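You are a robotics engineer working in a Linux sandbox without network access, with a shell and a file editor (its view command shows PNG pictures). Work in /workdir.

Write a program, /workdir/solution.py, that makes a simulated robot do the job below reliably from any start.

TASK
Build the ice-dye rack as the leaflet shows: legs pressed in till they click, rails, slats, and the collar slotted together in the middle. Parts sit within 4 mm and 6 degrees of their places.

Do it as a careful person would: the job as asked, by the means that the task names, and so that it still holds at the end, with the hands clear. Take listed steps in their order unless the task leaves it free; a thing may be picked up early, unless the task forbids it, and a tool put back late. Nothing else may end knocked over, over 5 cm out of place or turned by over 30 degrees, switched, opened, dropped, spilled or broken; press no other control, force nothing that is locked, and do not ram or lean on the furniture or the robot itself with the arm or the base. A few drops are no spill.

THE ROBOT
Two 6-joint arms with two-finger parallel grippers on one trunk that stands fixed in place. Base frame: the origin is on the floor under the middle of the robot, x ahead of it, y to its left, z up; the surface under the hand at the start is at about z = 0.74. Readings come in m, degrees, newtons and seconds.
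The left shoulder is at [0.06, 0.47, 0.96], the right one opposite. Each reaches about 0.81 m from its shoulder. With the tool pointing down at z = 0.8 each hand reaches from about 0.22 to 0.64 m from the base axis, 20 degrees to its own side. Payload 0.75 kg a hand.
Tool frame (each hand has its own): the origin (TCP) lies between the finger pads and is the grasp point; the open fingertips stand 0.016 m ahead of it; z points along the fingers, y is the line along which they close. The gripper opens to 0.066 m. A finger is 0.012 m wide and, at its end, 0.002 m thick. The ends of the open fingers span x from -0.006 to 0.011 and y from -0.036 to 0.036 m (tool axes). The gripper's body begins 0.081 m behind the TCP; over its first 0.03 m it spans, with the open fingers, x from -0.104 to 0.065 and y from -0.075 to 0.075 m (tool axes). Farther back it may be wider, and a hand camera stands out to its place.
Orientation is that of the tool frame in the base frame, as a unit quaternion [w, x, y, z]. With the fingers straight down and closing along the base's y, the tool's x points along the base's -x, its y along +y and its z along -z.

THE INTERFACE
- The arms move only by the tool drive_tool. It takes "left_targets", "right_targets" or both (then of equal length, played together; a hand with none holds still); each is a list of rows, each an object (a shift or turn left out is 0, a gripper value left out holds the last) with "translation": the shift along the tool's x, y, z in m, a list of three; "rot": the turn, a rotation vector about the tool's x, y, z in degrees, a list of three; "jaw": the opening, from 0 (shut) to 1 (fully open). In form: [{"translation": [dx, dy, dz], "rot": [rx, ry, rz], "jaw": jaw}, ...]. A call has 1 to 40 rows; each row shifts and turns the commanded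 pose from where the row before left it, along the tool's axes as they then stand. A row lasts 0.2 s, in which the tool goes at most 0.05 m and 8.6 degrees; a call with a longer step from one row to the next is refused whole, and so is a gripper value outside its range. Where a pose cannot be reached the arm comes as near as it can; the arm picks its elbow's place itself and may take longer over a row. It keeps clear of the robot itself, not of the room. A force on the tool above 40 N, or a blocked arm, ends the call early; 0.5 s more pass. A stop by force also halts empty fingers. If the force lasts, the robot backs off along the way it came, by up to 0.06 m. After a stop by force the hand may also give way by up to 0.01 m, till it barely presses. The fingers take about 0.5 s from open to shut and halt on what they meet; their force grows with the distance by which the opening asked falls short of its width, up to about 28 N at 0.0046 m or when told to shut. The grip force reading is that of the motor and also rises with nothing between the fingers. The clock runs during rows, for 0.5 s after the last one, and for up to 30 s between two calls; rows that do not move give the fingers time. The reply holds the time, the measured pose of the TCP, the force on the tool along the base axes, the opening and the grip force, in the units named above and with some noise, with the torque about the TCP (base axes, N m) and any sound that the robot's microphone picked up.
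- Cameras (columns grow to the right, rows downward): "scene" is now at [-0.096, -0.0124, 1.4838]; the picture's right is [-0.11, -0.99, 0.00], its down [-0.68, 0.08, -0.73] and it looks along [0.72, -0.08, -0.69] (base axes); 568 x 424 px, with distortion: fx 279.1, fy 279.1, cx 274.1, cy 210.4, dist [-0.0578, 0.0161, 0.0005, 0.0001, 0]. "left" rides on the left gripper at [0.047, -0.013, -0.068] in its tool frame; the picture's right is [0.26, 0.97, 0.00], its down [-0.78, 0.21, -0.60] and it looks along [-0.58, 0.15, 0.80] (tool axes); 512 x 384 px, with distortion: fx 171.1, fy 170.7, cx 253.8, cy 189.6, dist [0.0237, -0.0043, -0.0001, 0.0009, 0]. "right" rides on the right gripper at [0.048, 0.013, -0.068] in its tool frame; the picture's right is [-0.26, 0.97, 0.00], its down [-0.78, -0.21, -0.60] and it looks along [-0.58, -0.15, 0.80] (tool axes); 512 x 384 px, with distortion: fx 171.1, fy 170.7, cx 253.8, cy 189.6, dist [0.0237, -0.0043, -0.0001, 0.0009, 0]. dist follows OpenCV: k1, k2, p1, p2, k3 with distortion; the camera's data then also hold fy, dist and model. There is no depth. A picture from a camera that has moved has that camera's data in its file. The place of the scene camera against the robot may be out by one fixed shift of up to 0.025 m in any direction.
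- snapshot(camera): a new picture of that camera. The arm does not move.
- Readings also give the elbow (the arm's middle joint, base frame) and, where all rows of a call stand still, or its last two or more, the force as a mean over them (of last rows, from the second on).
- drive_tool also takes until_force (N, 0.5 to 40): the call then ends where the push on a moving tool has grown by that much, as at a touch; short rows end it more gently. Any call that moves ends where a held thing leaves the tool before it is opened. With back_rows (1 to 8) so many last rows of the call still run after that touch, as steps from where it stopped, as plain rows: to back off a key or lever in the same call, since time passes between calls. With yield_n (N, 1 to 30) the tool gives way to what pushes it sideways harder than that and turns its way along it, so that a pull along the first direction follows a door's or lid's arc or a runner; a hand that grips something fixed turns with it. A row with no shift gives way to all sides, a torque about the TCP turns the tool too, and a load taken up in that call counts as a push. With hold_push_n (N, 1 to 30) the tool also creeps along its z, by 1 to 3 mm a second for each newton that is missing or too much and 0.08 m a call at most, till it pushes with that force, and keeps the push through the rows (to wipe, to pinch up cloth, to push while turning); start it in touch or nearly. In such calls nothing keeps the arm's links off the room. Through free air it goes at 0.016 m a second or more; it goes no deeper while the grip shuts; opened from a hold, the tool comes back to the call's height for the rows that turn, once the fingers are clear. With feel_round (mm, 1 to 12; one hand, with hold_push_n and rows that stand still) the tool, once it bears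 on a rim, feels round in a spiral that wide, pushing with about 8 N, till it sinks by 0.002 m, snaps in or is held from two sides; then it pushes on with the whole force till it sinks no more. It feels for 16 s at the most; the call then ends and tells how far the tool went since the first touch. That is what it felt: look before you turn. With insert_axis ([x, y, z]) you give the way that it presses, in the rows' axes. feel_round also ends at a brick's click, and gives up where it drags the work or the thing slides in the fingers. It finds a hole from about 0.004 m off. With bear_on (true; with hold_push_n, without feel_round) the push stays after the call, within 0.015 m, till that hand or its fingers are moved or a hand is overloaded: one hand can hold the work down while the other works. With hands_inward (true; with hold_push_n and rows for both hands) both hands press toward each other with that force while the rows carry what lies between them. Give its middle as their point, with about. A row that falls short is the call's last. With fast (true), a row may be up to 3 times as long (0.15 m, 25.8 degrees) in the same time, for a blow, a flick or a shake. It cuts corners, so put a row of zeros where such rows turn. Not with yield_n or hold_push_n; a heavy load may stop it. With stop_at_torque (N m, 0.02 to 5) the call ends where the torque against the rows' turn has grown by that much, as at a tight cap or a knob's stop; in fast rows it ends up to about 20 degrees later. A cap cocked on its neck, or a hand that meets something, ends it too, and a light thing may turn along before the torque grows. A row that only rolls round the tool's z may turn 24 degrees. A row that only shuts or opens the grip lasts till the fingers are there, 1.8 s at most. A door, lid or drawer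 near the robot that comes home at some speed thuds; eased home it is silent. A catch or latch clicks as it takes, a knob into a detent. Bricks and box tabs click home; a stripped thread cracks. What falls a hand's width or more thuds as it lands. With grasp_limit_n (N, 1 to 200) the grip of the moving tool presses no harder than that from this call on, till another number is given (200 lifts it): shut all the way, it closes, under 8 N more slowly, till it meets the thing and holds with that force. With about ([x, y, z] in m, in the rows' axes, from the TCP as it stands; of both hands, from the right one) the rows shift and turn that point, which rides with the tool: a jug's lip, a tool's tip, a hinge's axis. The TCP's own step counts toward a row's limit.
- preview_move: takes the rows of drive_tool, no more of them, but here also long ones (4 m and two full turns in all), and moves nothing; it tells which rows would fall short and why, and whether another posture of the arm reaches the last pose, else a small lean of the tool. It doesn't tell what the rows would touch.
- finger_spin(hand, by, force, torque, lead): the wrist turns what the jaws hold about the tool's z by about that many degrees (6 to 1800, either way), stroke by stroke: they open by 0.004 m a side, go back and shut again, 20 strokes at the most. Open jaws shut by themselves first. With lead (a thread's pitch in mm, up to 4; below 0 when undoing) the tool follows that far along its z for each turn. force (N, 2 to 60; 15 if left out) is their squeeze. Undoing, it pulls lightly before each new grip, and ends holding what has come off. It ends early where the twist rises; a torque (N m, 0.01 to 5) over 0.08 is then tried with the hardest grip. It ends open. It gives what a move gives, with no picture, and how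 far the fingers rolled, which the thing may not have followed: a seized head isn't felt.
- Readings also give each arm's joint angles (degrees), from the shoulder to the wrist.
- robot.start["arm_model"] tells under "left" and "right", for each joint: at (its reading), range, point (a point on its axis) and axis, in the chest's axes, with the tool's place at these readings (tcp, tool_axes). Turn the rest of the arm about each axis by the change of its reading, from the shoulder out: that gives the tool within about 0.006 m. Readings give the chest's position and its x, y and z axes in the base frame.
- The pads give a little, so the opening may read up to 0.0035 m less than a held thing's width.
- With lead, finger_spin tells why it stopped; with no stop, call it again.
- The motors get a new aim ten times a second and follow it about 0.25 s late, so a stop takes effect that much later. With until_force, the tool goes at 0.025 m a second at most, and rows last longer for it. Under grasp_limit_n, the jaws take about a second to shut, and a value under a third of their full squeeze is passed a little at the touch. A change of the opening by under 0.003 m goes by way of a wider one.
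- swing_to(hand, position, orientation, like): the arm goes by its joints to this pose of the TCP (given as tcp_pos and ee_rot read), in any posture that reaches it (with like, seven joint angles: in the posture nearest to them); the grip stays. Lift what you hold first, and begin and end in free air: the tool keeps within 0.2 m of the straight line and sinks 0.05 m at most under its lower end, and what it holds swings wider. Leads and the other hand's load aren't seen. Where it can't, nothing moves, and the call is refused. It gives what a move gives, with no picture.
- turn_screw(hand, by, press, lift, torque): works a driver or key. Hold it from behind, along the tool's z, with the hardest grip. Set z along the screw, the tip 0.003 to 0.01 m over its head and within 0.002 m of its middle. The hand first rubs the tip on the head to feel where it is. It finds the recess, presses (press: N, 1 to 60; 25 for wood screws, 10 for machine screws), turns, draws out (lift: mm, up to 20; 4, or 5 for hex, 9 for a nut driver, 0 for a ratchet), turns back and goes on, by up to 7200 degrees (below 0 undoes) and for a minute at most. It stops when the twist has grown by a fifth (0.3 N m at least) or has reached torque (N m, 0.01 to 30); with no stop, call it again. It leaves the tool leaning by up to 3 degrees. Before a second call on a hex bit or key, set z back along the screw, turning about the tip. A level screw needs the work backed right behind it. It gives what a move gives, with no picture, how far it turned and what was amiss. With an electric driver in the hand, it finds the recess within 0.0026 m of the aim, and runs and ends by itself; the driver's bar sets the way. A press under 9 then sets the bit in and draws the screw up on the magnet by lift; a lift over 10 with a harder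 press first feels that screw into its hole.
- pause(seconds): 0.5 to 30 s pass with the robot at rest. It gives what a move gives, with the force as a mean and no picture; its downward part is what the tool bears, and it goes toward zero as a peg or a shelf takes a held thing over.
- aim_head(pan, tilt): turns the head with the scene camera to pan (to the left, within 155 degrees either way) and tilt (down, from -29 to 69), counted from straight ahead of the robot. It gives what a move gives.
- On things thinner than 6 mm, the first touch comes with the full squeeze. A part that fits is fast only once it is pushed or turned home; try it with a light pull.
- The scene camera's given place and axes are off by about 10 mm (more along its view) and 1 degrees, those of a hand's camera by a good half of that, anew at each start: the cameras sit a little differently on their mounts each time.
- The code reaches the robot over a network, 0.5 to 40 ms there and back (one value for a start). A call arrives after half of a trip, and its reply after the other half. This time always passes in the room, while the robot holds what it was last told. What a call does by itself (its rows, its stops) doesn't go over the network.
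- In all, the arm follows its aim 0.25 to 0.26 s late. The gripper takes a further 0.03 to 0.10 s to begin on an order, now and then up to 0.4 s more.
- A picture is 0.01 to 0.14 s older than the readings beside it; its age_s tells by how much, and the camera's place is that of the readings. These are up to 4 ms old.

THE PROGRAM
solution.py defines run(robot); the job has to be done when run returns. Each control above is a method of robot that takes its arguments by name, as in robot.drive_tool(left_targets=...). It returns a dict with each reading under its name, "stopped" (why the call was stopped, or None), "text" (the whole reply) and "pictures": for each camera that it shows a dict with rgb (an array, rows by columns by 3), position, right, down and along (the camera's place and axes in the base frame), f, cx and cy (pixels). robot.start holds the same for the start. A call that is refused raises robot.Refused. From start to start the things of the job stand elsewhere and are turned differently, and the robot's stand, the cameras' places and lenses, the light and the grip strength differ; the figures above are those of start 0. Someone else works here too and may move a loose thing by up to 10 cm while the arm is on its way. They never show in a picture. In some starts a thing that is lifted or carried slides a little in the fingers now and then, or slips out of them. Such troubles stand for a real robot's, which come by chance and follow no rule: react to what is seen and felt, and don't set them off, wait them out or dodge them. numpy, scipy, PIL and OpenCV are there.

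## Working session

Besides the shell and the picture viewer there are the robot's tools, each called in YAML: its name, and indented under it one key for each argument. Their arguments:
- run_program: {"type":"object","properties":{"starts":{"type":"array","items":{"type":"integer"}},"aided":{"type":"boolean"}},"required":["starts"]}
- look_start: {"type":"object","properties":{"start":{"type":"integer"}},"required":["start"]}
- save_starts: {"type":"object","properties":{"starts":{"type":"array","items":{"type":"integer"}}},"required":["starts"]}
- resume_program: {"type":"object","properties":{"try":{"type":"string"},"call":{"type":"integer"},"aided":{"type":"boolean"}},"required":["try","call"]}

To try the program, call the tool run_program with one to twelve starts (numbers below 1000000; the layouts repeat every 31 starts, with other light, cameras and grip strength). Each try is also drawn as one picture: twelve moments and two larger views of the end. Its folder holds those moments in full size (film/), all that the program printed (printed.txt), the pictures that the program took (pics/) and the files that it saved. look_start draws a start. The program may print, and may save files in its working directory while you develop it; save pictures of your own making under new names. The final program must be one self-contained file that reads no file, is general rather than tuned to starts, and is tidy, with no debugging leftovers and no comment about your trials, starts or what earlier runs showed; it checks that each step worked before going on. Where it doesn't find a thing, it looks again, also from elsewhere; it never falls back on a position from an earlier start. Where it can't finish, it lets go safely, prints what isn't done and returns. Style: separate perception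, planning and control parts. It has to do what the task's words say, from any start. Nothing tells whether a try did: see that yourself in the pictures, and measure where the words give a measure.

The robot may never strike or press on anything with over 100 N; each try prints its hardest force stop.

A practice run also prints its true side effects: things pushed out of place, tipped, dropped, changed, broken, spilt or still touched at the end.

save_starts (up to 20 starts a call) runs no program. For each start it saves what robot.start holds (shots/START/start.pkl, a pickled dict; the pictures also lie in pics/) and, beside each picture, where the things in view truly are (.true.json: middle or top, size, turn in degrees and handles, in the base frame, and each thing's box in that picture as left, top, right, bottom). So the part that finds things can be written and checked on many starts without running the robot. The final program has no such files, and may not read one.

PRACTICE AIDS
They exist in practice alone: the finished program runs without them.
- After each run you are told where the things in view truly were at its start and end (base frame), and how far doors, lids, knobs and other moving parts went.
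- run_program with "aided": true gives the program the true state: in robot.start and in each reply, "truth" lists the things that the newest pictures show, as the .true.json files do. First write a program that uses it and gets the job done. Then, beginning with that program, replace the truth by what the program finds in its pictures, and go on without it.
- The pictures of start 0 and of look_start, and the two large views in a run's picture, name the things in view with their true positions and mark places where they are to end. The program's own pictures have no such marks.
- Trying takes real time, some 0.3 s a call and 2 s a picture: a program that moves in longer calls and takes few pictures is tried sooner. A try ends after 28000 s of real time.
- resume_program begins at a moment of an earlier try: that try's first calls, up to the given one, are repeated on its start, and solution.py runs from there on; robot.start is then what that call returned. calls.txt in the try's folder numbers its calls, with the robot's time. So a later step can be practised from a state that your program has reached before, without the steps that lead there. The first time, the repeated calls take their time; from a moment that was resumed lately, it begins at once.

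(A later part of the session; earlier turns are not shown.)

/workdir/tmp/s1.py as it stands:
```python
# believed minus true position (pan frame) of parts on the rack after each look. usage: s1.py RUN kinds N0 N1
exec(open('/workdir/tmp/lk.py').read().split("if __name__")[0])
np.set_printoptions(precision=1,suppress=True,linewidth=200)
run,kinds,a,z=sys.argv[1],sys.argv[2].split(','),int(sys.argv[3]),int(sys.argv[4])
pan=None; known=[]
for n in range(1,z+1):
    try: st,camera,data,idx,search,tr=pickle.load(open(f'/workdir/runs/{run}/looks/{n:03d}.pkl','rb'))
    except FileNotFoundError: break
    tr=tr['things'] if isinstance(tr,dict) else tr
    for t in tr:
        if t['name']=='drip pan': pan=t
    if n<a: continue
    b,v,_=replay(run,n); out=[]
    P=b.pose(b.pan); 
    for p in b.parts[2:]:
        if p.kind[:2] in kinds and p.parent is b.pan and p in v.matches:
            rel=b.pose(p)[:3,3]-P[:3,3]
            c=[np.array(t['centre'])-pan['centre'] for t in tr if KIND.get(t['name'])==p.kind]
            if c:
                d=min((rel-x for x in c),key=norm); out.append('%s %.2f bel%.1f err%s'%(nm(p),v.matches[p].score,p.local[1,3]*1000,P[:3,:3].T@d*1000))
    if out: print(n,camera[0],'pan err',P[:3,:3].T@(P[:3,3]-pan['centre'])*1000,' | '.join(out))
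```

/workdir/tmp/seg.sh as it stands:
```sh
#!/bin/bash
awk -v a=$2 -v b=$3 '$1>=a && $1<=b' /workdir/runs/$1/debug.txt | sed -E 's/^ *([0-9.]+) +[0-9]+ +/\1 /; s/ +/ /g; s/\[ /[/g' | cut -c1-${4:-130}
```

```bash
cd /workdir; tmp/seg.sh 021_start42 293 369 140 | grep -v "^.* < \(move\|lower\)"; python3 tmp/s1.py 021_start42 sl 52 66 | cut -c1-200
```

```text
293.1 < grip left 0 = 10.8
293.1 < take = True
294.9 > deliver sl11 seat(slat -72 0)
294.9 > hand_over sl11 plan c2.8 sl11 l[site [-44.8 0. 12.4] lean 15 open 0 c0.0] HANDOVER -> r[site [-31.6 0. 14.4] lean -45 open 34 c0.1] 
305.3 steer z970.5 err [-0.7 -0.8 -4.4] [0.3 0.4 0. ] F [-1.6 2.8 -0.5]
305.3 look 51 left pa1:0.81/0.4 d[1.7 -0.3 0.8] [0.1 0.1 -0. ] ra3:0.77/0.7 ra2:0.73/0.7 le20:0.66/0.2
305.3 > take sl11 r[site [-31.6 0. 14.4] lean -45 open 32 c0.0]
308.7 look 52 right sl11:0.74/0.8 d[0.2 0.9 0. ] [-0.2 -1.2 -0.3] pa1:0.78/0.2 d[0.2 0.9 -1.1] [-0.1 0. -0.1] ra2:0.71/0.4 ra3:0.75/0.3
310.2 look 53 right sl11:0.68/1.0 d[-12.3 1.4 -7.6] [1.2 9.2 0.8] pa1:0.49/0.2 bad d[0.4 -0.2 -0.1] [0.1 0.1 0.1] ra3:0.72/0.4 ra2:0.48/0.5 
311.9 < take = False
314.8 > hand_over sl11 plan c4.5 sl11 l[site [-40.8 0.4 4.7] lean 7 open 0 c0.0] HANDOVER -> r[site [-31.6 0. 14.4] lean -45 open 34 c0.1] s
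317.1 steer z961.3 err [1.1 -0. -1.3] [0.1 -0.2 -0. ] F [4.7 -6.1 -0.3]
317.1 look 54 left pa1:0.42/0.1 bad d[0. -0.2 -0.4] [0. 0. 0.1] ra2:0.81/0.6 le17:0.80/0.2
317.1 > take sl11 r[site [-31.6 0. 14.4] lean -45 open 32 c0.0]
320.4 look 55 right sl11:0.59/0.8 bad d[-0. -0.1 0.1] [-0.1 -0. -0. ] pa1:0.71/0.2 d[-0.2 0.2 0.4] [-0.1 -0.1 -0.1] ra3:0.88/0.3 ra2:0.84/0.
321.9 look 56 right sl11:0.52/1.0 bad d[-0.1 -0.1 0.3] [-0. -0. 0.] pa1:0.70/0.2 d[-0.1 0.1 0.4] [-0. 0. 0.] ra3:0.89/0.4 ra2:0.85/0.5
322.8 steer z1009.6 err [0. 0.1 -0.4] [-0.4 0.1 0. ] F [4.3 5.7 0.9]
323.5 steer z1006.0 err [-0.5 -0.4 -0.4] [-0. 0. 0.] F [4.2 6.5 1.5]
324.3 steer z1000.8 err [0.1 0.1 0.6] [-0.1 -0. 0.1] F [5.2 6.8 1.6]
325.0 steer z996.4 err [-0. -0. -0.5] [-0.1 -0.2 0. ] F [4.4 5.8 0.6]
325.7 steer z993.3 err [0.1 -0.4 0.3] [0. -0.2 -0.1] F [4.4 6.2 1.8]
326.6 < grip right 0 = 0
327.6 < grip right 32 = 31.9
329.1 < take = False
332.0 > hand_over sl11 plan c4.6 sl11 l[site [-41.1 0.4 4.6] lean 7 open 0 c0.0] HANDOVER -> r[site [34.4 0. 11.6] lean 45 open 34 c0.1] sea
334.1 steer z961.2 err [-0.6 -0.2 0.8] [-0. -0.3 -0.1] F [3.3 -4.5 0.1]
334.1 look 57 left pa1:0.50/0.1 d[0. 0. -0.1] [-0. 0. 0.] ra3:0.00/0.1 bad ra2:0.80/0.6 le17:0.79/0.2
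334.1 > take sl11 r[site [34.4 0. 11.6] lean 45 open 32 c0.0]
338.4 look 58 right sl11:0.96/0.6 d[-3.1 -1.5 3.7] [0.5 9. -0.9] pa1:0.65/0.4 d[-0.8 -2.7 -0.8] [0.2 -0. 0.2] ra3:0.22/0.2 bad ra2:0.73/0.4
340.1 look 59 right sl11:0.84/0.8 d[-0.5 -0.6 2. ] [0.5 -4.3 -0.5] pa1:0.69/0.4 d[-0.1 -0.7 0.1] [0.1 0. -0.1] ra3:0.00/0.2 bad ra2:0.75/0.5
341.3 steer z1001.4 err [0.6 -1.2 -0.7] [0.2 -0.1 -0.2] F [-3.4 -5.3 -1.4]
342.0 steer z997.2 err [-0.2 0.4 1.1] [-0.2 -0. 0.3] F [-0.3 0. 0.9]
342.7 steer z992.4 err [-1. 1. -0.] [-0.2 -0.1 0.3] F [0.4 0.6 2.4]
343.4 steer z987.6 err [-0.9 0.8 -1.5] [0. 0.2 -0.1] F [1.1 0.6 2.2]
344.2 steer z983.7 err [-0.5 0.3 -1. ] [0.1 0.3 -0.1] F [0.6 1.5 2.4]
345.1 < grip right 0 = 10.8
345.1 < take = True
346.4 < grip left 34 = 33.8
351.5 > lower sl11 r[site [33.9 0. 10.5] lean 45 open 34 c0.1] seat(slat -72 0) [0. 0. 0. -0. 0. 0.]
361.7 look 60 right pa1:0.73/0.3 d[-0.2 -3.1 0.4] [0.1 0.2 0.2] ra3:0.38/0.0 bad ra2:0.87/0.9 le20:0.67/0.4 lo5:0.96/0.3
363.0 look 61 right pa1:0.72/0.3 d[-0.2 -0.2 0.1] [-0.1 0.1 -0.1] ra3:0.69/0.2 d[-0.3 -0.3 0.1] [-0.1 0.1 -0.1] ra2:0.88/0.9 le20:0.74/0.2 l
363.9 steer z865.7 err [-1.1 -0.3 -0.8] [-0.1 0.1 0. ] F [0.1 -1.2 2.1]
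364.6 steer z861.8 err [-0.8 -0.4 -0.2] [-0.2 0.1 0. ] F [-1.4 0.4 2.7]
365.3 steer z858.6 err [-0.8 -0.1 -0.3] [-0.2 -0. 0. ] F [0.7 0.6 1.6]
366.1 steer z855.3 err [-0.7 -0.1 -0.1] [-0.2 -0. -0. ] F [0.1 -0.3 2.4]
366.8 steer z852.2 err [0. 0.3 0.8] [0.2 -0. 0.3] F [-0.3 -0.7 2.8]
367.5 steer z851.7 err [0.2 0.4 1.1] [0.3 0.1 0.4] F [-0.3 0.1 3.6]
368.2 steer z851.7 err [0.2 0.2 1. ] [0.2 0.1 0.1] F [-1.7 -2.9 4. ]
368.9 steer z848.7 err [0.4 0.2 3.9] [0.3 0.1 0.1] F [-2.7 -3.8 7.4]
368.9 DESCENDED False h 11.8 beside 0.6 []
```

```bash
cd /workdir; cat tmp/lk.py | head -30; python3 tmp/lk.py 021_start42 51 52 53 58 59 61 2>&1 | cut -c1-200 | tail -8; python3 tmp/tr.py 021_start42 sl 51 66 | cut -c1-200
```

```text
# usage: lk.py RUNDIR N [N...]  replays looks and draws overlays.  env: S scale, BOX=x0,y0,x1,y1, PRE=1 (before update), G gamma, RAW=1
exec(open('/workdir/tmp/off.py').read())
def load(run,n):
    start=pickle.load(open(f'/workdir/runs/{run}/looks/start.pkl','rb'))
    st,camera,data,idx,search,truth=pickle.load(open(f'/workdir/runs/{run}/looks/{n:03d}.pkl','rb'))
    b=Belief(start); e,P,parts,q,gap,seen=st
    b.errors,b.P,b.q,b.gap,b.seen_at=e,P,q,gap,seen
    for p,d in zip(b.parts,parts):
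        d=dict(d); d['parent']=b.parts[d['parent']] if isinstance(d['parent'],int) else d['parent']
        if d['seat']:
            s=Seat.__new__(Seat); vars(s).update(d['seat']); d['seat']=s
        vars(p).update(d)
    b._cache={}
    data=dict(data,rgb=cv2.imdecode(data['rgb'],1))
    return b,camera,data,[b.parts[i] for i in idx],search,truth
def nm(x): return '%s%d'%(x.kind[:2],(x.rows.start-66)//6)
def replay(run,n):
    b,camera,data,parts,search,truth=load(run,n)
    v=View(b,camera,data)
    if not os.environ.get('PRE'):
        if camera in HANDS: v.align()
        v.track(parts)
        for k in search: v.detect(k)
    return b,v,truth
if __name__=='__main__' and sys.argv[0].endswith('lk.py'):
    ims=[]; box=os.environ.get('BOX'); box=box and [int(x) for x in box.split(',')]
    for n in map(int,sys.argv[2:]):
        b,v,truth=replay(sys.argv[1],n)
        print(n,v.name,' '.join('%s:%.2f/%.1f%s'%(nm(p),m.score,m.seen,'' if m.good else '!') for p,m in v.matches.items()))
        S=int(os.environ.get('S',2)); G=float(os.environ.get('G',1))
51 left pa1:0.81/0.4 ra3:0.77/0.7 ra2:0.73/0.7 le20:0.66/0.2
52 right sl11:0.74/0.8 pa1:0.78/0.2 ra2:0.71/0.4 ra3:0.75/0.3
53 right sl11:0.68/1.0 pa1:0.49/0.2! ra3:0.72/0.4 ra2:0.48/0.5! le18:0.40/0.2! le19:0.00/0.2!
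58 right sl11:0.96/0.6 pa1:0.65/0.4 ra3:0.22/0.2! ra2:0.73/0.4
59 right sl11:0.84/0.8 pa1:0.69/0.4 ra3:0.00/0.2! ra2:0.75/0.5 le17:0.73/1.0
61 right pa1:0.72/0.3 ra3:0.69/0.2 ra2:0.88/0.9 le20:0.74/0.2 lo5:0.89/0.3
51 305.3 sl[-371.  120.    0.] y0.0 t0 sl[-326.  120.    0.] y0.0 t0 sl[-296.  222.   -4.] y1.0 t7 sl[-37.   6. 204.] y90.0 t15 sl[-253. -102.   -6.] y89.0 t0
54 317.1 sl[-30. -50. 195.] y91.0 t11
57 334.1 sl[-30. -52. 197.] y91.0 t11
60 361.7 sl[ 73.  -4. 115.] y0.0 t2
61 363.0 sl[72. -3. 90.] y0.0 t3
63 373.2 sl[70. -3. 91.] y0.0 t3
66 392.6 sl[ 71.  -6. 114.] y0.0 t1
```

View /workdir/tmp/a.png

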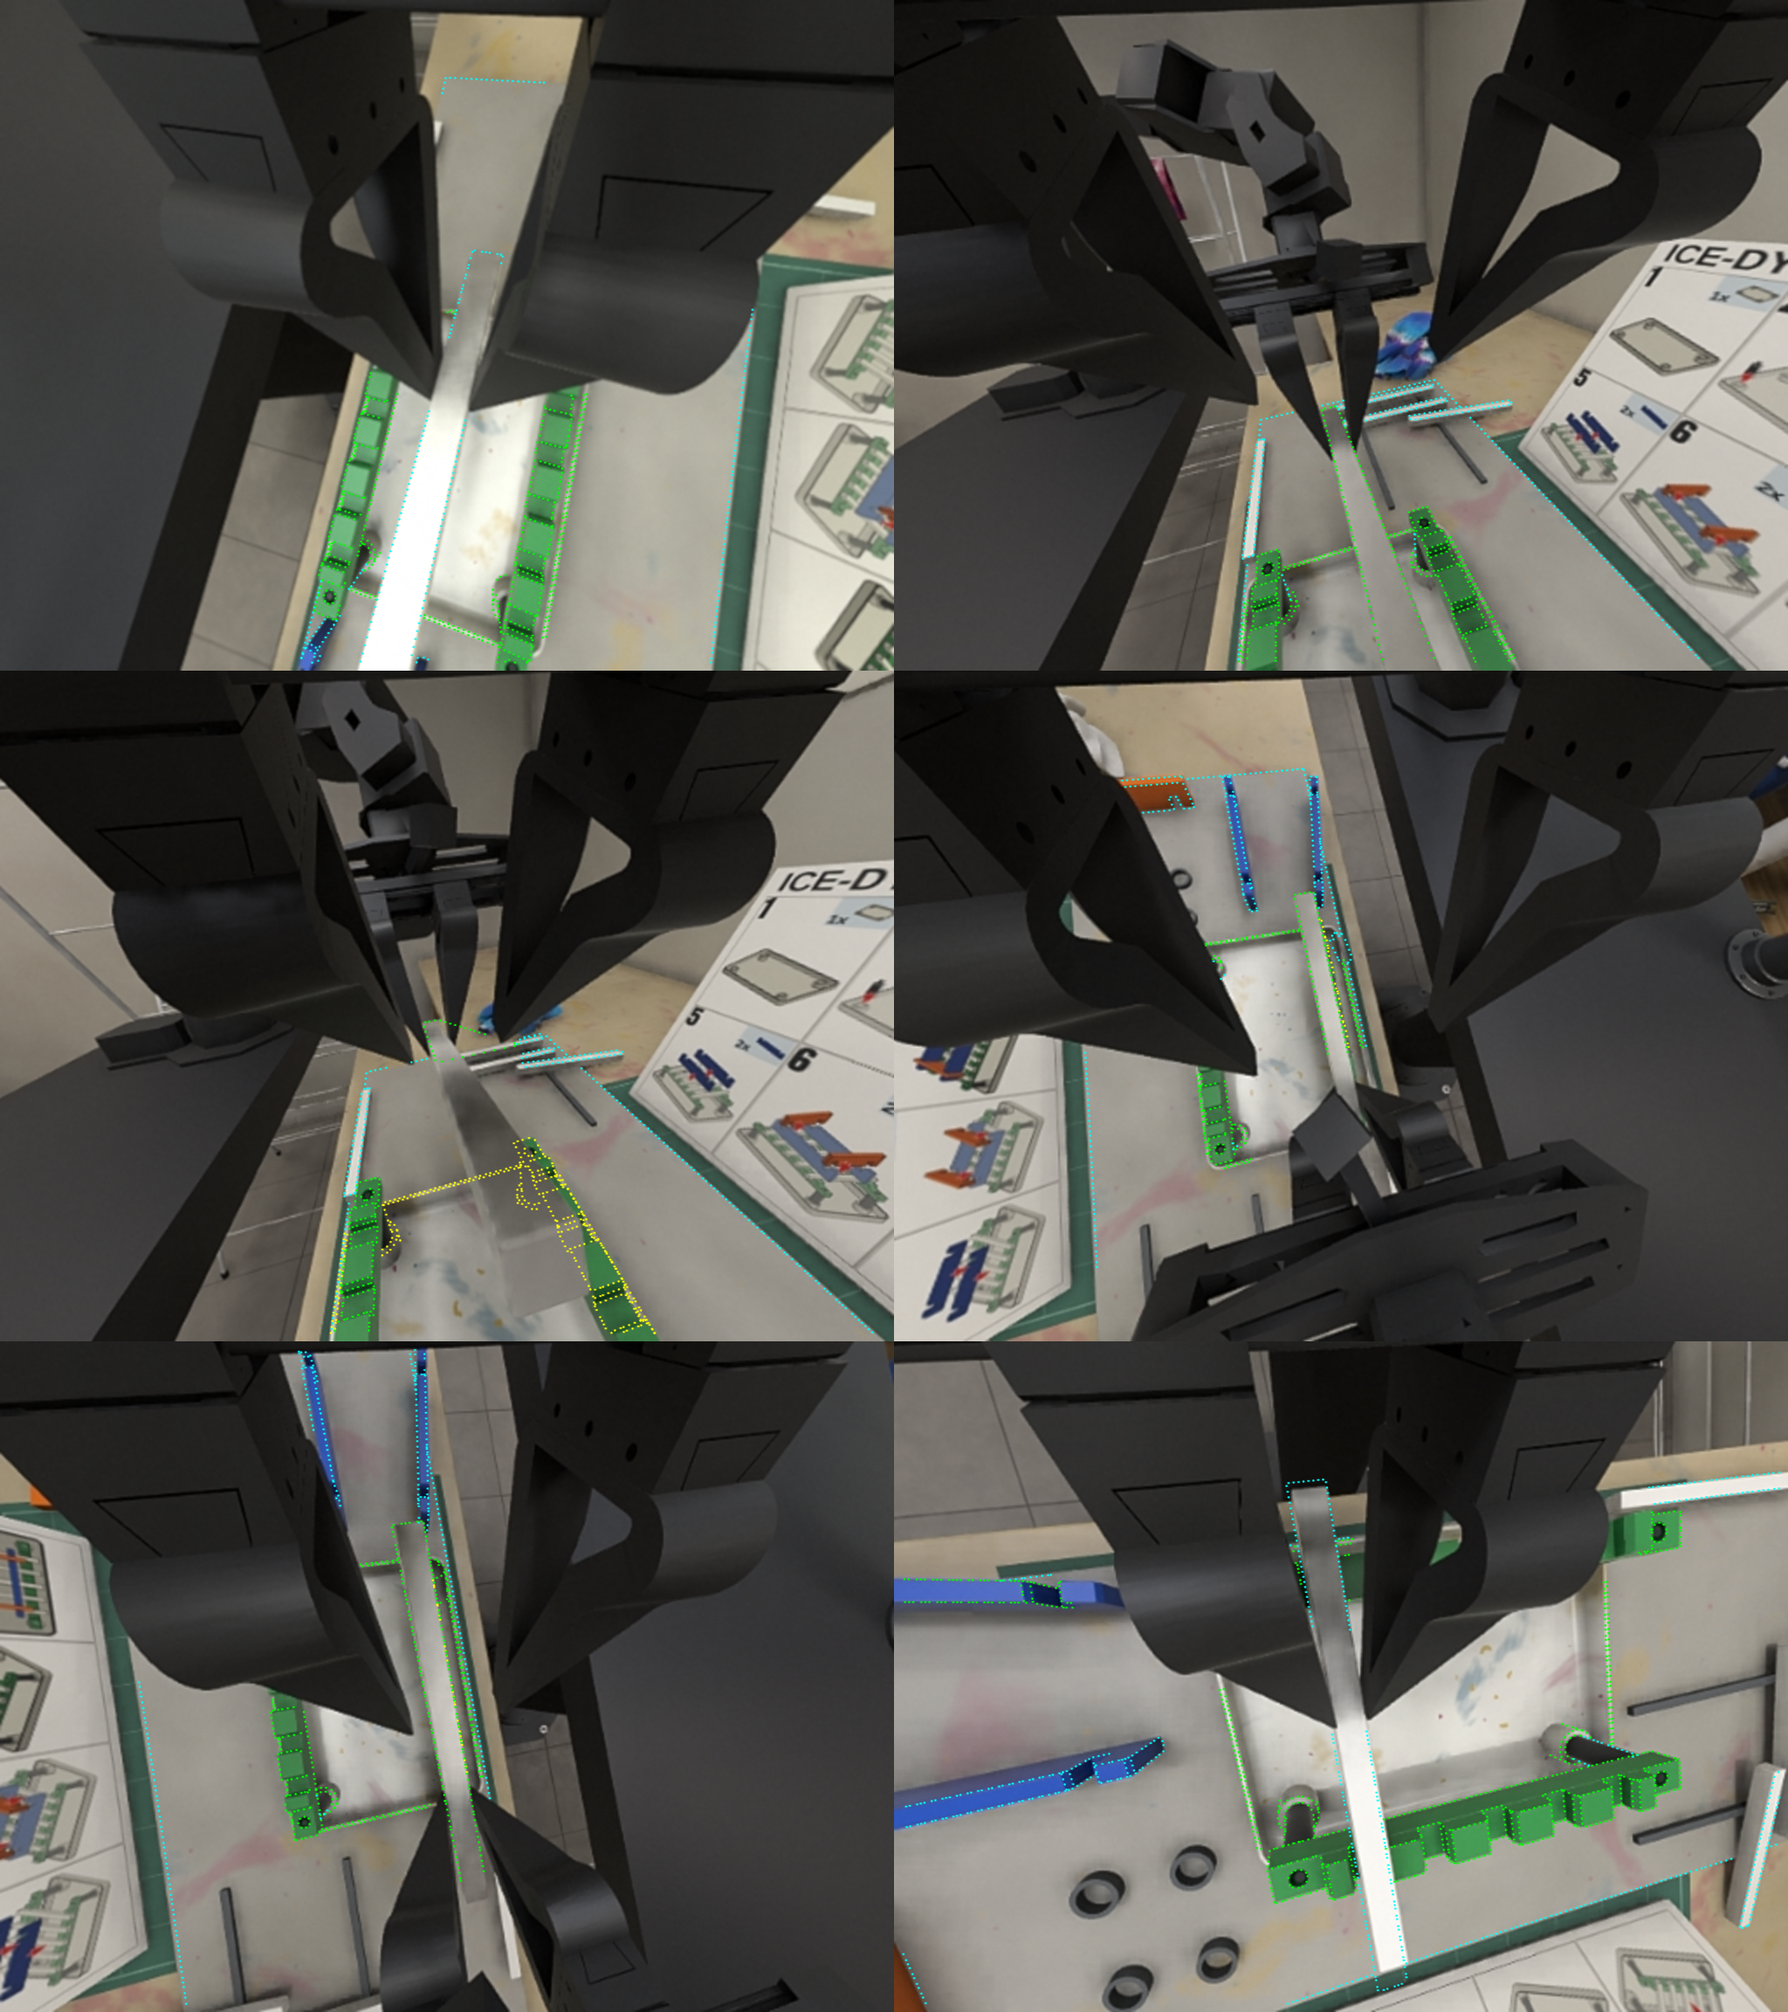

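```bash
cd /workdir; cat src/f_sight.py
```

```text
# ======================================================================================
# Perception, part 3: matching the models to a picture, and finding parts afresh
# ======================================================================================
QUARTER_X, QUARTER_Y = rot(EX * math.pi / 2), rot(EY * math.pi / 2)
RESTING = {
    'leg': [np.eye(3), QUARTER_Y, QUARTER_Y.T],
    'slat': [np.eye(3)],
    'rail': [np.eye(3), QUARTER_X, QUARTER_X.T, QUARTER_X @ QUARTER_X],
    'long wall': [np.eye(3), QUARTER_X, QUARTER_X.T, QUARTER_X @ QUARTER_X],
    'short wall': [np.eye(3), QUARTER_X, QUARTER_X.T, QUARTER_X @ QUARTER_X],
    'pan': [np.eye(3)],
    'board': [np.eye(3)]}
PASS_MARK = {'green': 0.6, 'blue': 0.62, 'orange': 0.62, 'white': 0.55, 'dark': 0.58, 'plain': 0.5, 'grey': 0.4}
FIND_MARK = {'green': (0.7, 0.5), 'blue': (0.7, 0.5), 'orange': (0.68, 0.5), 'white': (0.88, 0.88), 'dark': (0.7, 0.65),
             'plain': (0.58, 0.4), 'grey': (0.45, 0.3)}


class Match:
    """A shape fitted to a picture's edges, starting from the pose T with covariance S."""

    def __init__(self, view, shape, T, S, blockers=(), covered=True):
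        self.view, self.shape, self.covered = view, shape, covered
        self.blockers = view.in_front(shape, T, blockers)
        self.pose, self.score, self.good, self.passable = T, 0.0, False, False
        edges = self._edges(T)
        self.seen, self.size = edges.rim.sum() / max(edges.possible, 1), edges.weight.clip(0, 1)[edges.rim].sum()
        if self.size < 12:
            return
        root, total = square_root(S), np.zeros(6)
        motion = image_motion(view.picture, view.camera, apply(view.inward @ T, edges.local), T[:3, 3])
        blur = math.sqrt(np.mean((np.einsum('ni,nij->nj', edges.normal, motion) @ root) ** 2) * 6)
        if blur > 1.6:
            total = best_overlay([edges], [motion], root, view.rng)
            edges = None
        for reach in (4, 3, 2, 2):
            self.pose = nudged(T, total)
            edges = edges or self._edges(self.pose)
            if edges.count < 10:
                return
            step, moved = self._refine(edges, reach if blur > 0.8 else 2, root, total)
            total, self.edges, edges = total + step, edges, None
            if moved < 0.35:
                break
        self.pose = nudged(T, total)
        self.surprise = norm(np.linalg.lstsq(root, total, rcond=1e-4)[0])
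        self.good = self.score > PASS_MARK[shape.colour] and self.balance > 0.3
        self.passable = self.good or (self.score > 0.75 * PASS_MARK[shape.colour] and self.balance > 0.2 and self.surprise < 3.5)

    def _edges(self, T):
        return Edges(self.view.picture, self.shape, self.view.inward @ T, self.blockers,
                     self.view.cover if self.covered else None)

    def _refine(self, edges, reach, root, total):
        """Robust least squares for a nudge and a swelling of the outline; returns the nudge and its size in pixels."""
        offsets, quality = edges.search(reach)
        arms = edges.local @ self.pose[:3, :3].T
        pull = edges.gradient(apply(self.view.inward @ self.pose, edges.local)) @ self.view.camera[:3, :3].T
        J = np.c_[pull, cross(arms, pull), edges.rim]
        prior = np.zeros((7, 7))
        prior[:6, :6], prior[6, 6] = root @ root.T, 0.2 ** 2
        start, step = np.r_[total, 0], np.zeros(7)
        trust = edges.weight * quality / 0.5 ** 2 / max(1.0, edges.weight.sum() / 150)
        for width in (reach * 0.8, reach * 0.5, 0.8, 0.6):
            weight = trust / (1 + ((offsets - J @ step) / width) ** 2) ** 2
            information = J.T @ (J * weight[:, None])
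            step = np.linalg.solve(np.eye(7) + prior @ information, prior @ (J.T @ (weight * offsets)) - start)
        rest = offsets - J @ step
        gradient = J.T @ (weight * rest) + information[:, 6] * step[6]
        share = information[:6, 6] / (information[6, 6] + 1 / prior[6, 6])
        self.information = information[:6, :6] - np.outer(share, information[6, :6])
        self.pull = gradient[:6] - share * gradient[6]
        hits = (np.abs(rest) < 0.9) * ramp(quality, 0.1, 0.35)
        worth = edges.weight.clip(0, 1) * np.where(edges.rim, 1, 0.3)
        self.score = float(hits @ worth / (worth.sum() + 3))
        ways = edges.normal[edges.rim] * np.sqrt(worth[edges.rim])[:, None]
        met, every = ways.T @ (ways * hits[edges.rim, None]) + 2 * np.eye(2), ways.T @ ways + 2 * np.eye(2)
        self.balance = float(np.linalg.eigvals(np.linalg.solve(every, met)).real.min())
        return step[:6], float(np.abs(J[:, :6] @ step[:6]).max())


class View:
    """One picture, taken by the camera called name, at work on the belief."""

    def __init__(self, belief, name, data):
        self.belief, self.name, self.picture = belief, name, Picture(data)
        self.rng = np.random.default_rng(int(self.picture.rgb[::40, ::40].sum()))
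        self.matches = {}
        self._aim()
        if name in HANDS:
            belief.age(name)
            self._fit_fingers()
        self._mask_robot()

    def _located(self):
        return self.belief.camera(self.name, self.picture.given)

    def _aim(self):
        self.camera = self._located()[0]
        self.inward = inv(self.camera)

    def _expect(self, thing):
        T, J = self.belief.relative(self.belief.locate(thing), self._located())
        return T, J @ self.belief.P @ J.T

    def _fuse(self, thing, T, information, pull, floor):
        """Takes in a measured pose of thing; floor is the covariance that no picture gets below."""
        turn = both(self.camera[:3, :3]).T
        soften = np.linalg.inv(np.eye(6) + information @ floor)

        def predict():
            camera = self._located()
            placed, J = self.belief.relative(self.belief.locate(thing), camera)
            return inv(camera[0]) @ placed, both(camera[0][:3, :3]).T @ J

        self.belief.fuse(predict, self.inward @ T, turn @ soften @ information @ turn.T, turn @ soften @ pull)
        self._aim()

    def _accept(self, thing, match):
        reach = norm(match.pose[:3, 3] - self.camera[:3, 3])
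        floor = spread(2.0, 0.3) if match.shape.colour == 'grey' else spread(0.12 + 0.8 * reach, 0.1)
        self._fuse(thing, match.pose, match.information, match.pull, floor)

    def _fit_fingers(self):
        """The open fingers' outline tells how the camera sits on the hand."""
        self._aim()
        T, S = self._expect(self.name)
        if self.belief.gap[self.name] > 0.025 and np.trace(S[:3, :3]) > (0.25 * MM) ** 2:
            for _ in range(3):
                match = Match(self, make_fingers(round(self.belief.gap[self.name] / MM, 1)), T, S, covered=False)
                if match.good and match.score > 0.7:
                    return self._accept(self.name, match)

    def _mask_robot(self):
        """cover masks what the robot may hide; busy adds the other hand's fingers, which hide things only behind them."""
        belief, picture = self.belief, self.picture
        cover, busy = np.zeros((2, picture.height, picture.width), np.uint8)
        cube = np.array(list(itertools.product((-1, 1), repeat=3)))
        self.hands = []
        for hand in HANDS:
            tool, gap = belief.pose(hand), round(belief.gap[hand] / MM)
            if hand == self.name:
                for hull in make_fingers(gap).hulls:
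                    picture.paint(cover, apply(self.inward @ tool, hull))
                continue
            self.hands.append((make_gripper(gap), tool))
            blur = min(0.02, 1.5 * math.sqrt(np.trace(self._expect(hand)[1][:3, :3]) / 3))
            for hull in make_gripper(gap).hulls:
                picture.paint(busy, apply(self.inward, (apply(tool, hull)[:, None] + cube * blur).reshape(-1, 3)))
            joints = belief.arms[hand].chain(belief.q[hand] + belief.error(hand)[Arm.OFFSETS])[2]
            for a, b in ((joints[1] - EZ * 0.12, joints[1]), joints[1:3], joints[2:4]):
                picture.paint(cover, apply(self.inward, np.vstack([a + cube * (0.035 + blur), b + cube * (0.035 + blur)])))
        self.cover = cv2.dilate(cover, np.ones((7, 7), np.uint8)) > 0
        self.busy = self.cover | (busy > 0)

    def in_front(self, shape, T, others):
        """Those of the others, in the camera's frame, that may hide a part of the shape at T."""
        eye, near = self.camera[:3, 3], []
        reach = norm(T[:3, 3] - eye)
        for other, placed in others:
            along = np.clip((placed[:3, 3] - eye) @ (T[:3, 3] - eye) / reach ** 2, 0, 1)
            if norm(eye + along * (T[:3, 3] - eye) - placed[:3, 3]) < other.radius + shape.radius:
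                near.append((other, self.inward @ placed))
        return near

    def _blockers(self, part):
        belief = self.belief
        return self.hands + [(p.shape, belief.pose(p)) for p in belief.parts
                             if p is not part and p is not belief.board and not p.lost]

    def _near(self, part):
        point = apply(self.inward, self.belief.pose(part)[:3, 3])
        return self.name == 'scene' or (norm(point) < 0.32 + part.shape.radius and point[2] > -part.shape.radius)

    def align(self):
        """While a hand's camera is still far off, lays all known parts onto the picture together."""
        belief = self.belief
        parts = [p for p in belief.parts[1:] if not p.lost and p.parent not in HANDS and self._near(p)]
        for _ in range(2):
            T, S = self._expect(belief.pan)
            sets = [(Edges(self.picture, p.shape, self.inward @ belief.pose(p), cover=self.busy), belief.pose(p)) for p in parts]
            sets = [(edges, placed) for edges, placed in sets if edges.rim.sum() > 12]
            if not sets:
                return
            motions = [image_motion(self.picture, self.camera, apply(self.inward @ placed, edges.local), T[:3, 3])
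                       for edges, placed in sets]
            if np.median((np.concatenate(motions) @ square_root(S)).std(2)) * math.sqrt(6) < 4:
                return
            found = nudged(T, best_overlay([edges for edges, _ in sets], motions, square_root(S), self.rng, 5000))
            self._fuse(belief.pan, found, np.linalg.inv(0.12 * S + spread(1, 0.3)), np.zeros(6), np.zeros((6, 6)))

    def track(self, parts):
        """Refits known parts. One that should show but doesn't is looked for close by, and else counts as lost."""
        belief = self.belief
        for part in parts:
            in_own_shade = part.parent == self.name and part.kind == 'slat'
            if not part.sightings or in_own_shade or not self._near(part):
                continue
            T, S = self._expect(part)
            match = Match(self, part.shape, T, S, self._blockers(part))
            if match.size < 12:
                continue
            fixed = part is belief.board
            if not fixed and (not match.good or match.surprise > 5.5):
                moved = belief.wander(part)
                wider = Match(self, part.shape, T, S + moved, self._blockers(part))
                if wider.good and wider.score > match.score + (-0.05 if match.good else 0.12 * match.passable):
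                    belief.loosen(part, moved)
                    match = wider
            self.matches[part] = match
            loose = part.parent is None and part.seat is None and len(RESTING[part.kind]) > 1
            if loose and self.name != 'scene' and match.seen > 0.6 and match.score < 0.82:
                other = self._other_posture(part, match)
                if other:
                    self._adopt(part, other)
                    continue
            close = self.name != 'scene' and norm(T[:3, 3] - self.camera[:3, 3]) < 0.2 + part.shape.radius
            if match.good or (match.passable and close and not part.lost):
                self._accept(part, match)
                part.lost = False
                part.sightings += int(match.seen > 0.4)
            elif match.seen > 0.45 and belief.can_vanish(part) and (close or match.score < 0.3):
                part.lost = True
        belief.drop_doubles()

    def detect(self, kind):
        """Looks for the lost parts of a kind anywhere in the picture."""
        belief, tried = self.belief, []
        while any(part.lost for part in belief.of_kind(kind)):
            best, (evidence, free) = None, self._evidence(kind)
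            for centre, yaw in self._seeds(kind, evidence, free, tried):
                tried.append(centre)
                matches = [self._try(kind, T) for T in self._postures(kind, centre, yaw)]
                best = max((m for m in matches if self._credible(m, evidence * free) and self._on_table(kind, m.pose[:3, 3])),
                           key=lambda m: m.rank, default=None)
                if best:
                    break
            if best is None:
                return
            lost = [part for part in belief.of_kind(kind) if part.lost]
            self._adopt(min(lost, key=lambda p: 0.15 if p.local is None else norm(belief.pose(p)[:3, 3] - best.pose[:3, 3])), best)

    def _adopt(self, part, match):
        """Starts a part afresh from a find; only its resting height and level count as known beforehand."""
        if part is self.belief.pan and part.local is not None and match.pose[:3, 0] @ part.local[:3, 0] < 0:
            match.start, match.pose = (T @ flat_pose(0, 0, 0, math.pi) for T in (match.start, match.pose))
        upright_leg = part.kind == 'leg' and match.start[2, 2] > 0.9
        self.belief.put(part, match.start, match.doubt + spread(np.array([150, 150, 0]), EZ * 20 * (not upright_leg)))
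        self._accept(part, match)
        part.lost, part.sightings, part.seat, self.matches[part] = False, 1, None, match

    def _other_posture(self, part, tracked):
        """A fresh fit of the part, resting on any side, if that is clearly better than the tracked fit."""
        T = self.belief.pose(part)
        long_axis = T[:3, 0] if part.kind != 'leg' else T[:3, 2] if abs(T[2, 2]) < 0.7 else T[:3, 3] - self.camera[:3, 3]
        postures = self._postures(part.kind, T[:3, 3], math.atan2(long_axis[1], long_axis[0]))
        matches = [self._try(part.kind, other, part) for other in postures]
        best = max((m for m in matches if m.good and m.seen > 0.6), key=lambda m: m.rank, default=None)
        if best and best.score > FIND_MARK[part.shape.colour][0] and best.rank > self._rank(tracked) + 0.04:
            return best

    def _rank(self, match):
        """A fit's score, with favour for upright postures where the picture is coarse or shows the part edge-on."""
        eye = inv(match.pose)[:3, :] @ self.camera[:, 3]
        coarse, edge_on = norm(eye) / self.picture.focal[0] / MM, ramp(abs(unit(eye)[1]), 0.35, 0.15)
        favour = (0.02 + 0.04 * coarse) * (match.pose[2, 2] > 0.9) - (0.03 + 0.25 * edge_on) * (match.pose[2, 2] < -0.9)
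        return match.score + favour + 0.1 * math.log(min(match.size + 1, 60))

    def _try(self, kind, T, part=None):
        heading = rot(EZ * yaw_of(T))
        if kind in ('board', 'pan'):
            doubt = spread(np.array([10, 10, 0.3]), np.array([0.03, 0.03, 2.5]))
        elif kind == 'leg' and T[2, 2] > 0.9:
            doubt = spread(np.array([7, 7, 5]), np.array([0.7, 0.7, 0.1]))
        elif kind == 'leg':
            doubt = spread(np.array([4, 7, 8]), np.array([12, 5, 0.1]), T[:3, :3])
        else:
            doubt = spread(np.array([10, 7, 5]), np.array([4, 2.5, 4]), heading)
        J = lever(T[:3, 3] - self.camera[:3, 3]) @ self._located()[1]
        match = Match(self, SHAPES[kind], T, doubt + J @ self.belief.P @ J.T, self._blockers(part))
        match.start, match.doubt, match.rank = T, doubt, self._rank(match)
        return match

    def _credible(self, match, evidence):
        """Whether a new find is clear, has the right colour inside, and leaves room for what is known already."""
        score, balance = FIND_MARK[match.shape.colour]
        if not match.good or match.seen < 0.6 or match.score < score or match.balance < balance:
            return False
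        edges = match.edges
        inside = sample(evidence, (edges.uv - 1.4 * edges.normal)[edges.rim]).mean()
        if match.shape.colour == 'dark':
            axis = apply(self.inward @ match.pose, np.linspace(-0.026, 0.016, 9)[:, None] * EZ)
            inside = min(inside - 0.05, sample(evidence, self.picture.project(axis)).mean() + 0.05)
        return (match.shape.colour == 'plain' or inside > 0.55) and not any(
            coincide(p.shape, match.pose, self.belief.pose(p)) for p in self.belief.parts if not p.lost and p.shape is match.shape)

    def _on_table(self, kind, points):
        """Whether points lie where a part of that kind can be: on the table, and not behind the leaflet."""
        if self.belief.board.lost:
            return np.ones(np.shape(points)[:-1], bool)
        x, y, _ = np.moveaxis(apply(inv(self.belief.pose(self.belief.board)), points), -1, 0)
        if kind == 'pan':
            return (np.abs(x) < 0.12) & (np.abs(y) < 0.3)
        return (x > -0.196) & (x < np.where(np.abs(y) < 0.21, 0.205, 0.3)) & (y > -0.58) & (y < 0.53)

    def _postures(self, kind, centre, yaw):
        """The ways in which a part may rest where the line of sight through centre meets its support."""
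        eye, belief = self.camera[:3, 3], self.belief
        supports = [BOARD_TOP if kind in ('board', 'pan') else BOARD_TOP - 2 * MM]
        for part in belief.parts:
            if part.seat is not None and not part.lost and part.kind in ('rail', 'slat', 'long wall'):
                top = belief.pose(part)[2, 3] + part.shape.half[2]
                spot = eye + (centre - eye) * (top + 0.01 - eye[2]) / (centre[2] - eye[2])
                if norm(spot[:2] - belief.pose(belief.pan)[:2, 3]) < 0.15 and min(abs(top - z) for z in supports) > 0.01:
                    supports.append(top)
        for support, R in itertools.product(supports, RESTING[kind]):
            height = support + np.abs(R[2]) @ SHAPES[kind].half * (kind != 'board')
            yield pose(eye + (centre - eye) * (height - eye[2]) / (centre[2] - eye[2]), rot(EZ * yaw) @ R)

    def _board_level(self):
        """The board's brightness, or that of the whole picture if little of the board shows."""
        picture, board = self.picture, self.belief.board
        mask = np.zeros(self.busy.shape, np.uint8)
        if not board.lost:
            picture.paint(mask, apply(self.inward @ self.belief.pose(board), board.shape.hulls[0]))
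        levels = picture.level[(mask > 0) & (picture.neutral > 0.5) & ~self.busy]
        return np.median(levels if len(levels) > 1000 else picture.level[~self.cover])

    def _evidence(self, kind):
        """For each pixel, how much it looks like a part of that kind, and whether it is still unaccounted for."""
        picture, belief, colour = self.picture, self.belief, SHAPES[kind].colour
        taken = self.busy.astype(np.uint8)
        size = 2 * round(picture.focal[0] * 0.016 / max(0.06, self.camera[2, 3] - BOARD_TOP)) + 3
        if colour in picture.maps:
            evidence = picture.maps[colour]
        elif colour == 'plain':
            evidence = ramp(picture.level - self._board_level(), 0.02, 0.2) * picture.neutral
        elif colour == 'dark':
            hat = cv2.morphologyEx(picture.level, cv2.MORPH_BLACKHAT, np.ones((size, size), np.uint8))
            evidence = ramp(hat, 0.25, 0.6) * ramp(self._board_level() - picture.level, 0.45, 0.8)
            evidence *= 1 - np.max([picture.maps[tint] for tint in ('blue', 'green', 'orange')], 0)
        else:
            hat = cv2.morphologyEx(picture.level, cv2.MORPH_TOPHAT, np.ones((size, size), np.uint8))
            ground = cv2.medianBlur((picture.level * 45).clip(0, 255).astype(np.uint8), min(4 * size + 1, 99)) / 45
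            evidence = ramp(np.minimum(hat, picture.level - ground), 0.04, 0.18) * picture.neutral
        for part in belief.parts:
            if not part.lost and (part.kind == kind or (part.kind, kind) == ('pan', 'slat')):
                for hull in part.shape.hulls[:-1] if part is belief.pan else part.shape.hulls:
                    picture.paint(taken, apply(self.inward @ belief.pose(part), hull))
        return evidence.astype(np.float32), cv2.dilate(taken, np.ones((3, 3), np.uint8)) == 0

    def _seeds(self, kind, evidence, free, tried):
        """Places and headings at which a view from above shows a bar of the part's size, best first."""
        large = kind in ('board', 'pan')
        cell, level = (0.005 if large else 0.003), (BOARD_TOP if kind == 'board' else BOARD_TOP + 0.013)
        xs, ys = np.arange(0.15, 0.85, cell), np.arange(-0.75, 0.75, cell)
        grid = np.stack(np.broadcast_arrays(xs[None], ys[:, None], level), -1)
        points = apply(self.inward, grid)
        uv = self.picture.project(points)
        valid = self.picture.inside(uv) & (points[..., 2] > 0.03) & (sample(free.astype(np.float32), uv) > 0.5)
        if self.name != 'scene':
            valid &= np.linalg.norm(points, axis=2) < (0.6 if large else 0.42)
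        top, valid = sample(evidence, uv) * valid, valid.astype(np.float32)
        best, heading = np.zeros(top.shape, np.float32), np.zeros(top.shape)
        for yaw in np.arange(-12, 13, 3) * DEG if kind == 'board' else np.arange(0, 180, 15 if kind == 'leg' else 5) * DEG:
            kernels = bar_kernels(kind, round(yaw, 4), cell)
            inner, outer = (cv2.filter2D(top, -1, k, borderType=cv2.BORDER_CONSTANT) for k in kernels)
            if large:
                shown = [cv2.filter2D(valid, -1, k, borderType=cv2.BORDER_CONSTANT) for k in kernels]
                response = (inner / (shown[0] + 1e-3) - outer / (shown[1] + 1e-3)) * shown[0] * (np.minimum(*shown) > 0.4)
            else:
                step = np.round(np.array([math.sin(yaw), math.cos(yaw)]) * 2 * SHAPES[kind].half.max() / cell).astype(int)
                runs_on = np.maximum(np.roll(inner, step, (0, 1)), np.roll(inner, -step, (0, 1)))
                response = inner - 0.7 * outer - 0.4 * runs_on * (kind == 'leg')
            heading[response > best] = yaw
            best = np.maximum(best, response)
        best *= self._on_table(kind, grid)
        for centre in tried:
            best[np.linalg.norm(grid - centre, axis=2) < 0.012] = 0
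        for _ in range(9):
            index = np.unravel_index(best.argmax(), best.shape)
            if best[index] < (0.03 if large else 0.16):
                return
            yield grid[index], heading[index]
            offset = (grid - grid[index]) @ rot(EZ * heading[index])
            best[(np.abs(offset[..., 0]) < 0.6 * SHAPES[kind].half.max()) & (np.abs(offset[..., 1]) < 0.016)] = 0


@functools.lru_cache(maxsize=None)
def bar_kernels(kind, yaw, cell):
    """Averaging kernels for the inside of a part seen from above and for a band around it."""
    length, width, band = {'board': (170, 410, 20), 'pan': (135, 100, 15), 'leg': (26, 8, 10), 'slat': (90, 6, 10)}.get(
        kind, (SHAPES[kind].half[0] / MM, 12, 0))
    steps = np.arange(-1.0, 1.001, 1 / math.ceil(math.hypot(length + 20, width + 20) * MM / cell))
    x, y = np.meshgrid(*[steps * (len(steps) // 2) * cell / MM] * 2)
    along, across = np.abs(x * math.cos(yaw) + y * math.sin(yaw)), np.abs(y * math.cos(yaw) - x * math.sin(yaw))
    outside = np.maximum(along - length, across - width)
    inner = ramp(outside, 1.5, -1.5) * (outside > -max(20, 2 * band))
    outer = (outside > 3) & (along < length + max(band, 12) + 3) & (across < width + band + 3 * (band > 0))
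    return [(k / k.sum()).astype(np.float32) for k in (inner, outer)]


class Eyes:
    """Takes pictures and works them into the belief."""

    def __init__(self, robot, belief):
        self.robot, self.belief = robot, belief

    def shoot(self, camera):
        return self.robot.snapshot(camera=camera)['pictures'][camera]

    def study(self, camera, data, parts, search=()):
        view = View(self.belief, camera, data)
        if camera in HANDS:
            view.align()
        view.track(parts)
        for kind in search:
            view.detect(kind)
        return view

    def sweep(self, camera, search=()):
        """Refits all that is known, and looks for parts of the kinds named."""
        return self.study(camera, self.shoot(camera), self.belief.parts, search)

    def look(self, hand, *first):
        """A close look: the parts named, then the pan and the nearest others."""
        belief, here = self.belief, self.belief.pose(hand)[:3, 3]
        others = [p for p in belief.things() if not p.lost and p not in first and p is not belief.pan]
        others.sort(key=lambda p: p.shape.clearance(apply(inv(belief.pose(p)), [here]))[0])
        return self.study(hand, self.shoot(hand), list(first) + [belief.pan] * (belief.pan not in first) + others[:5])
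```

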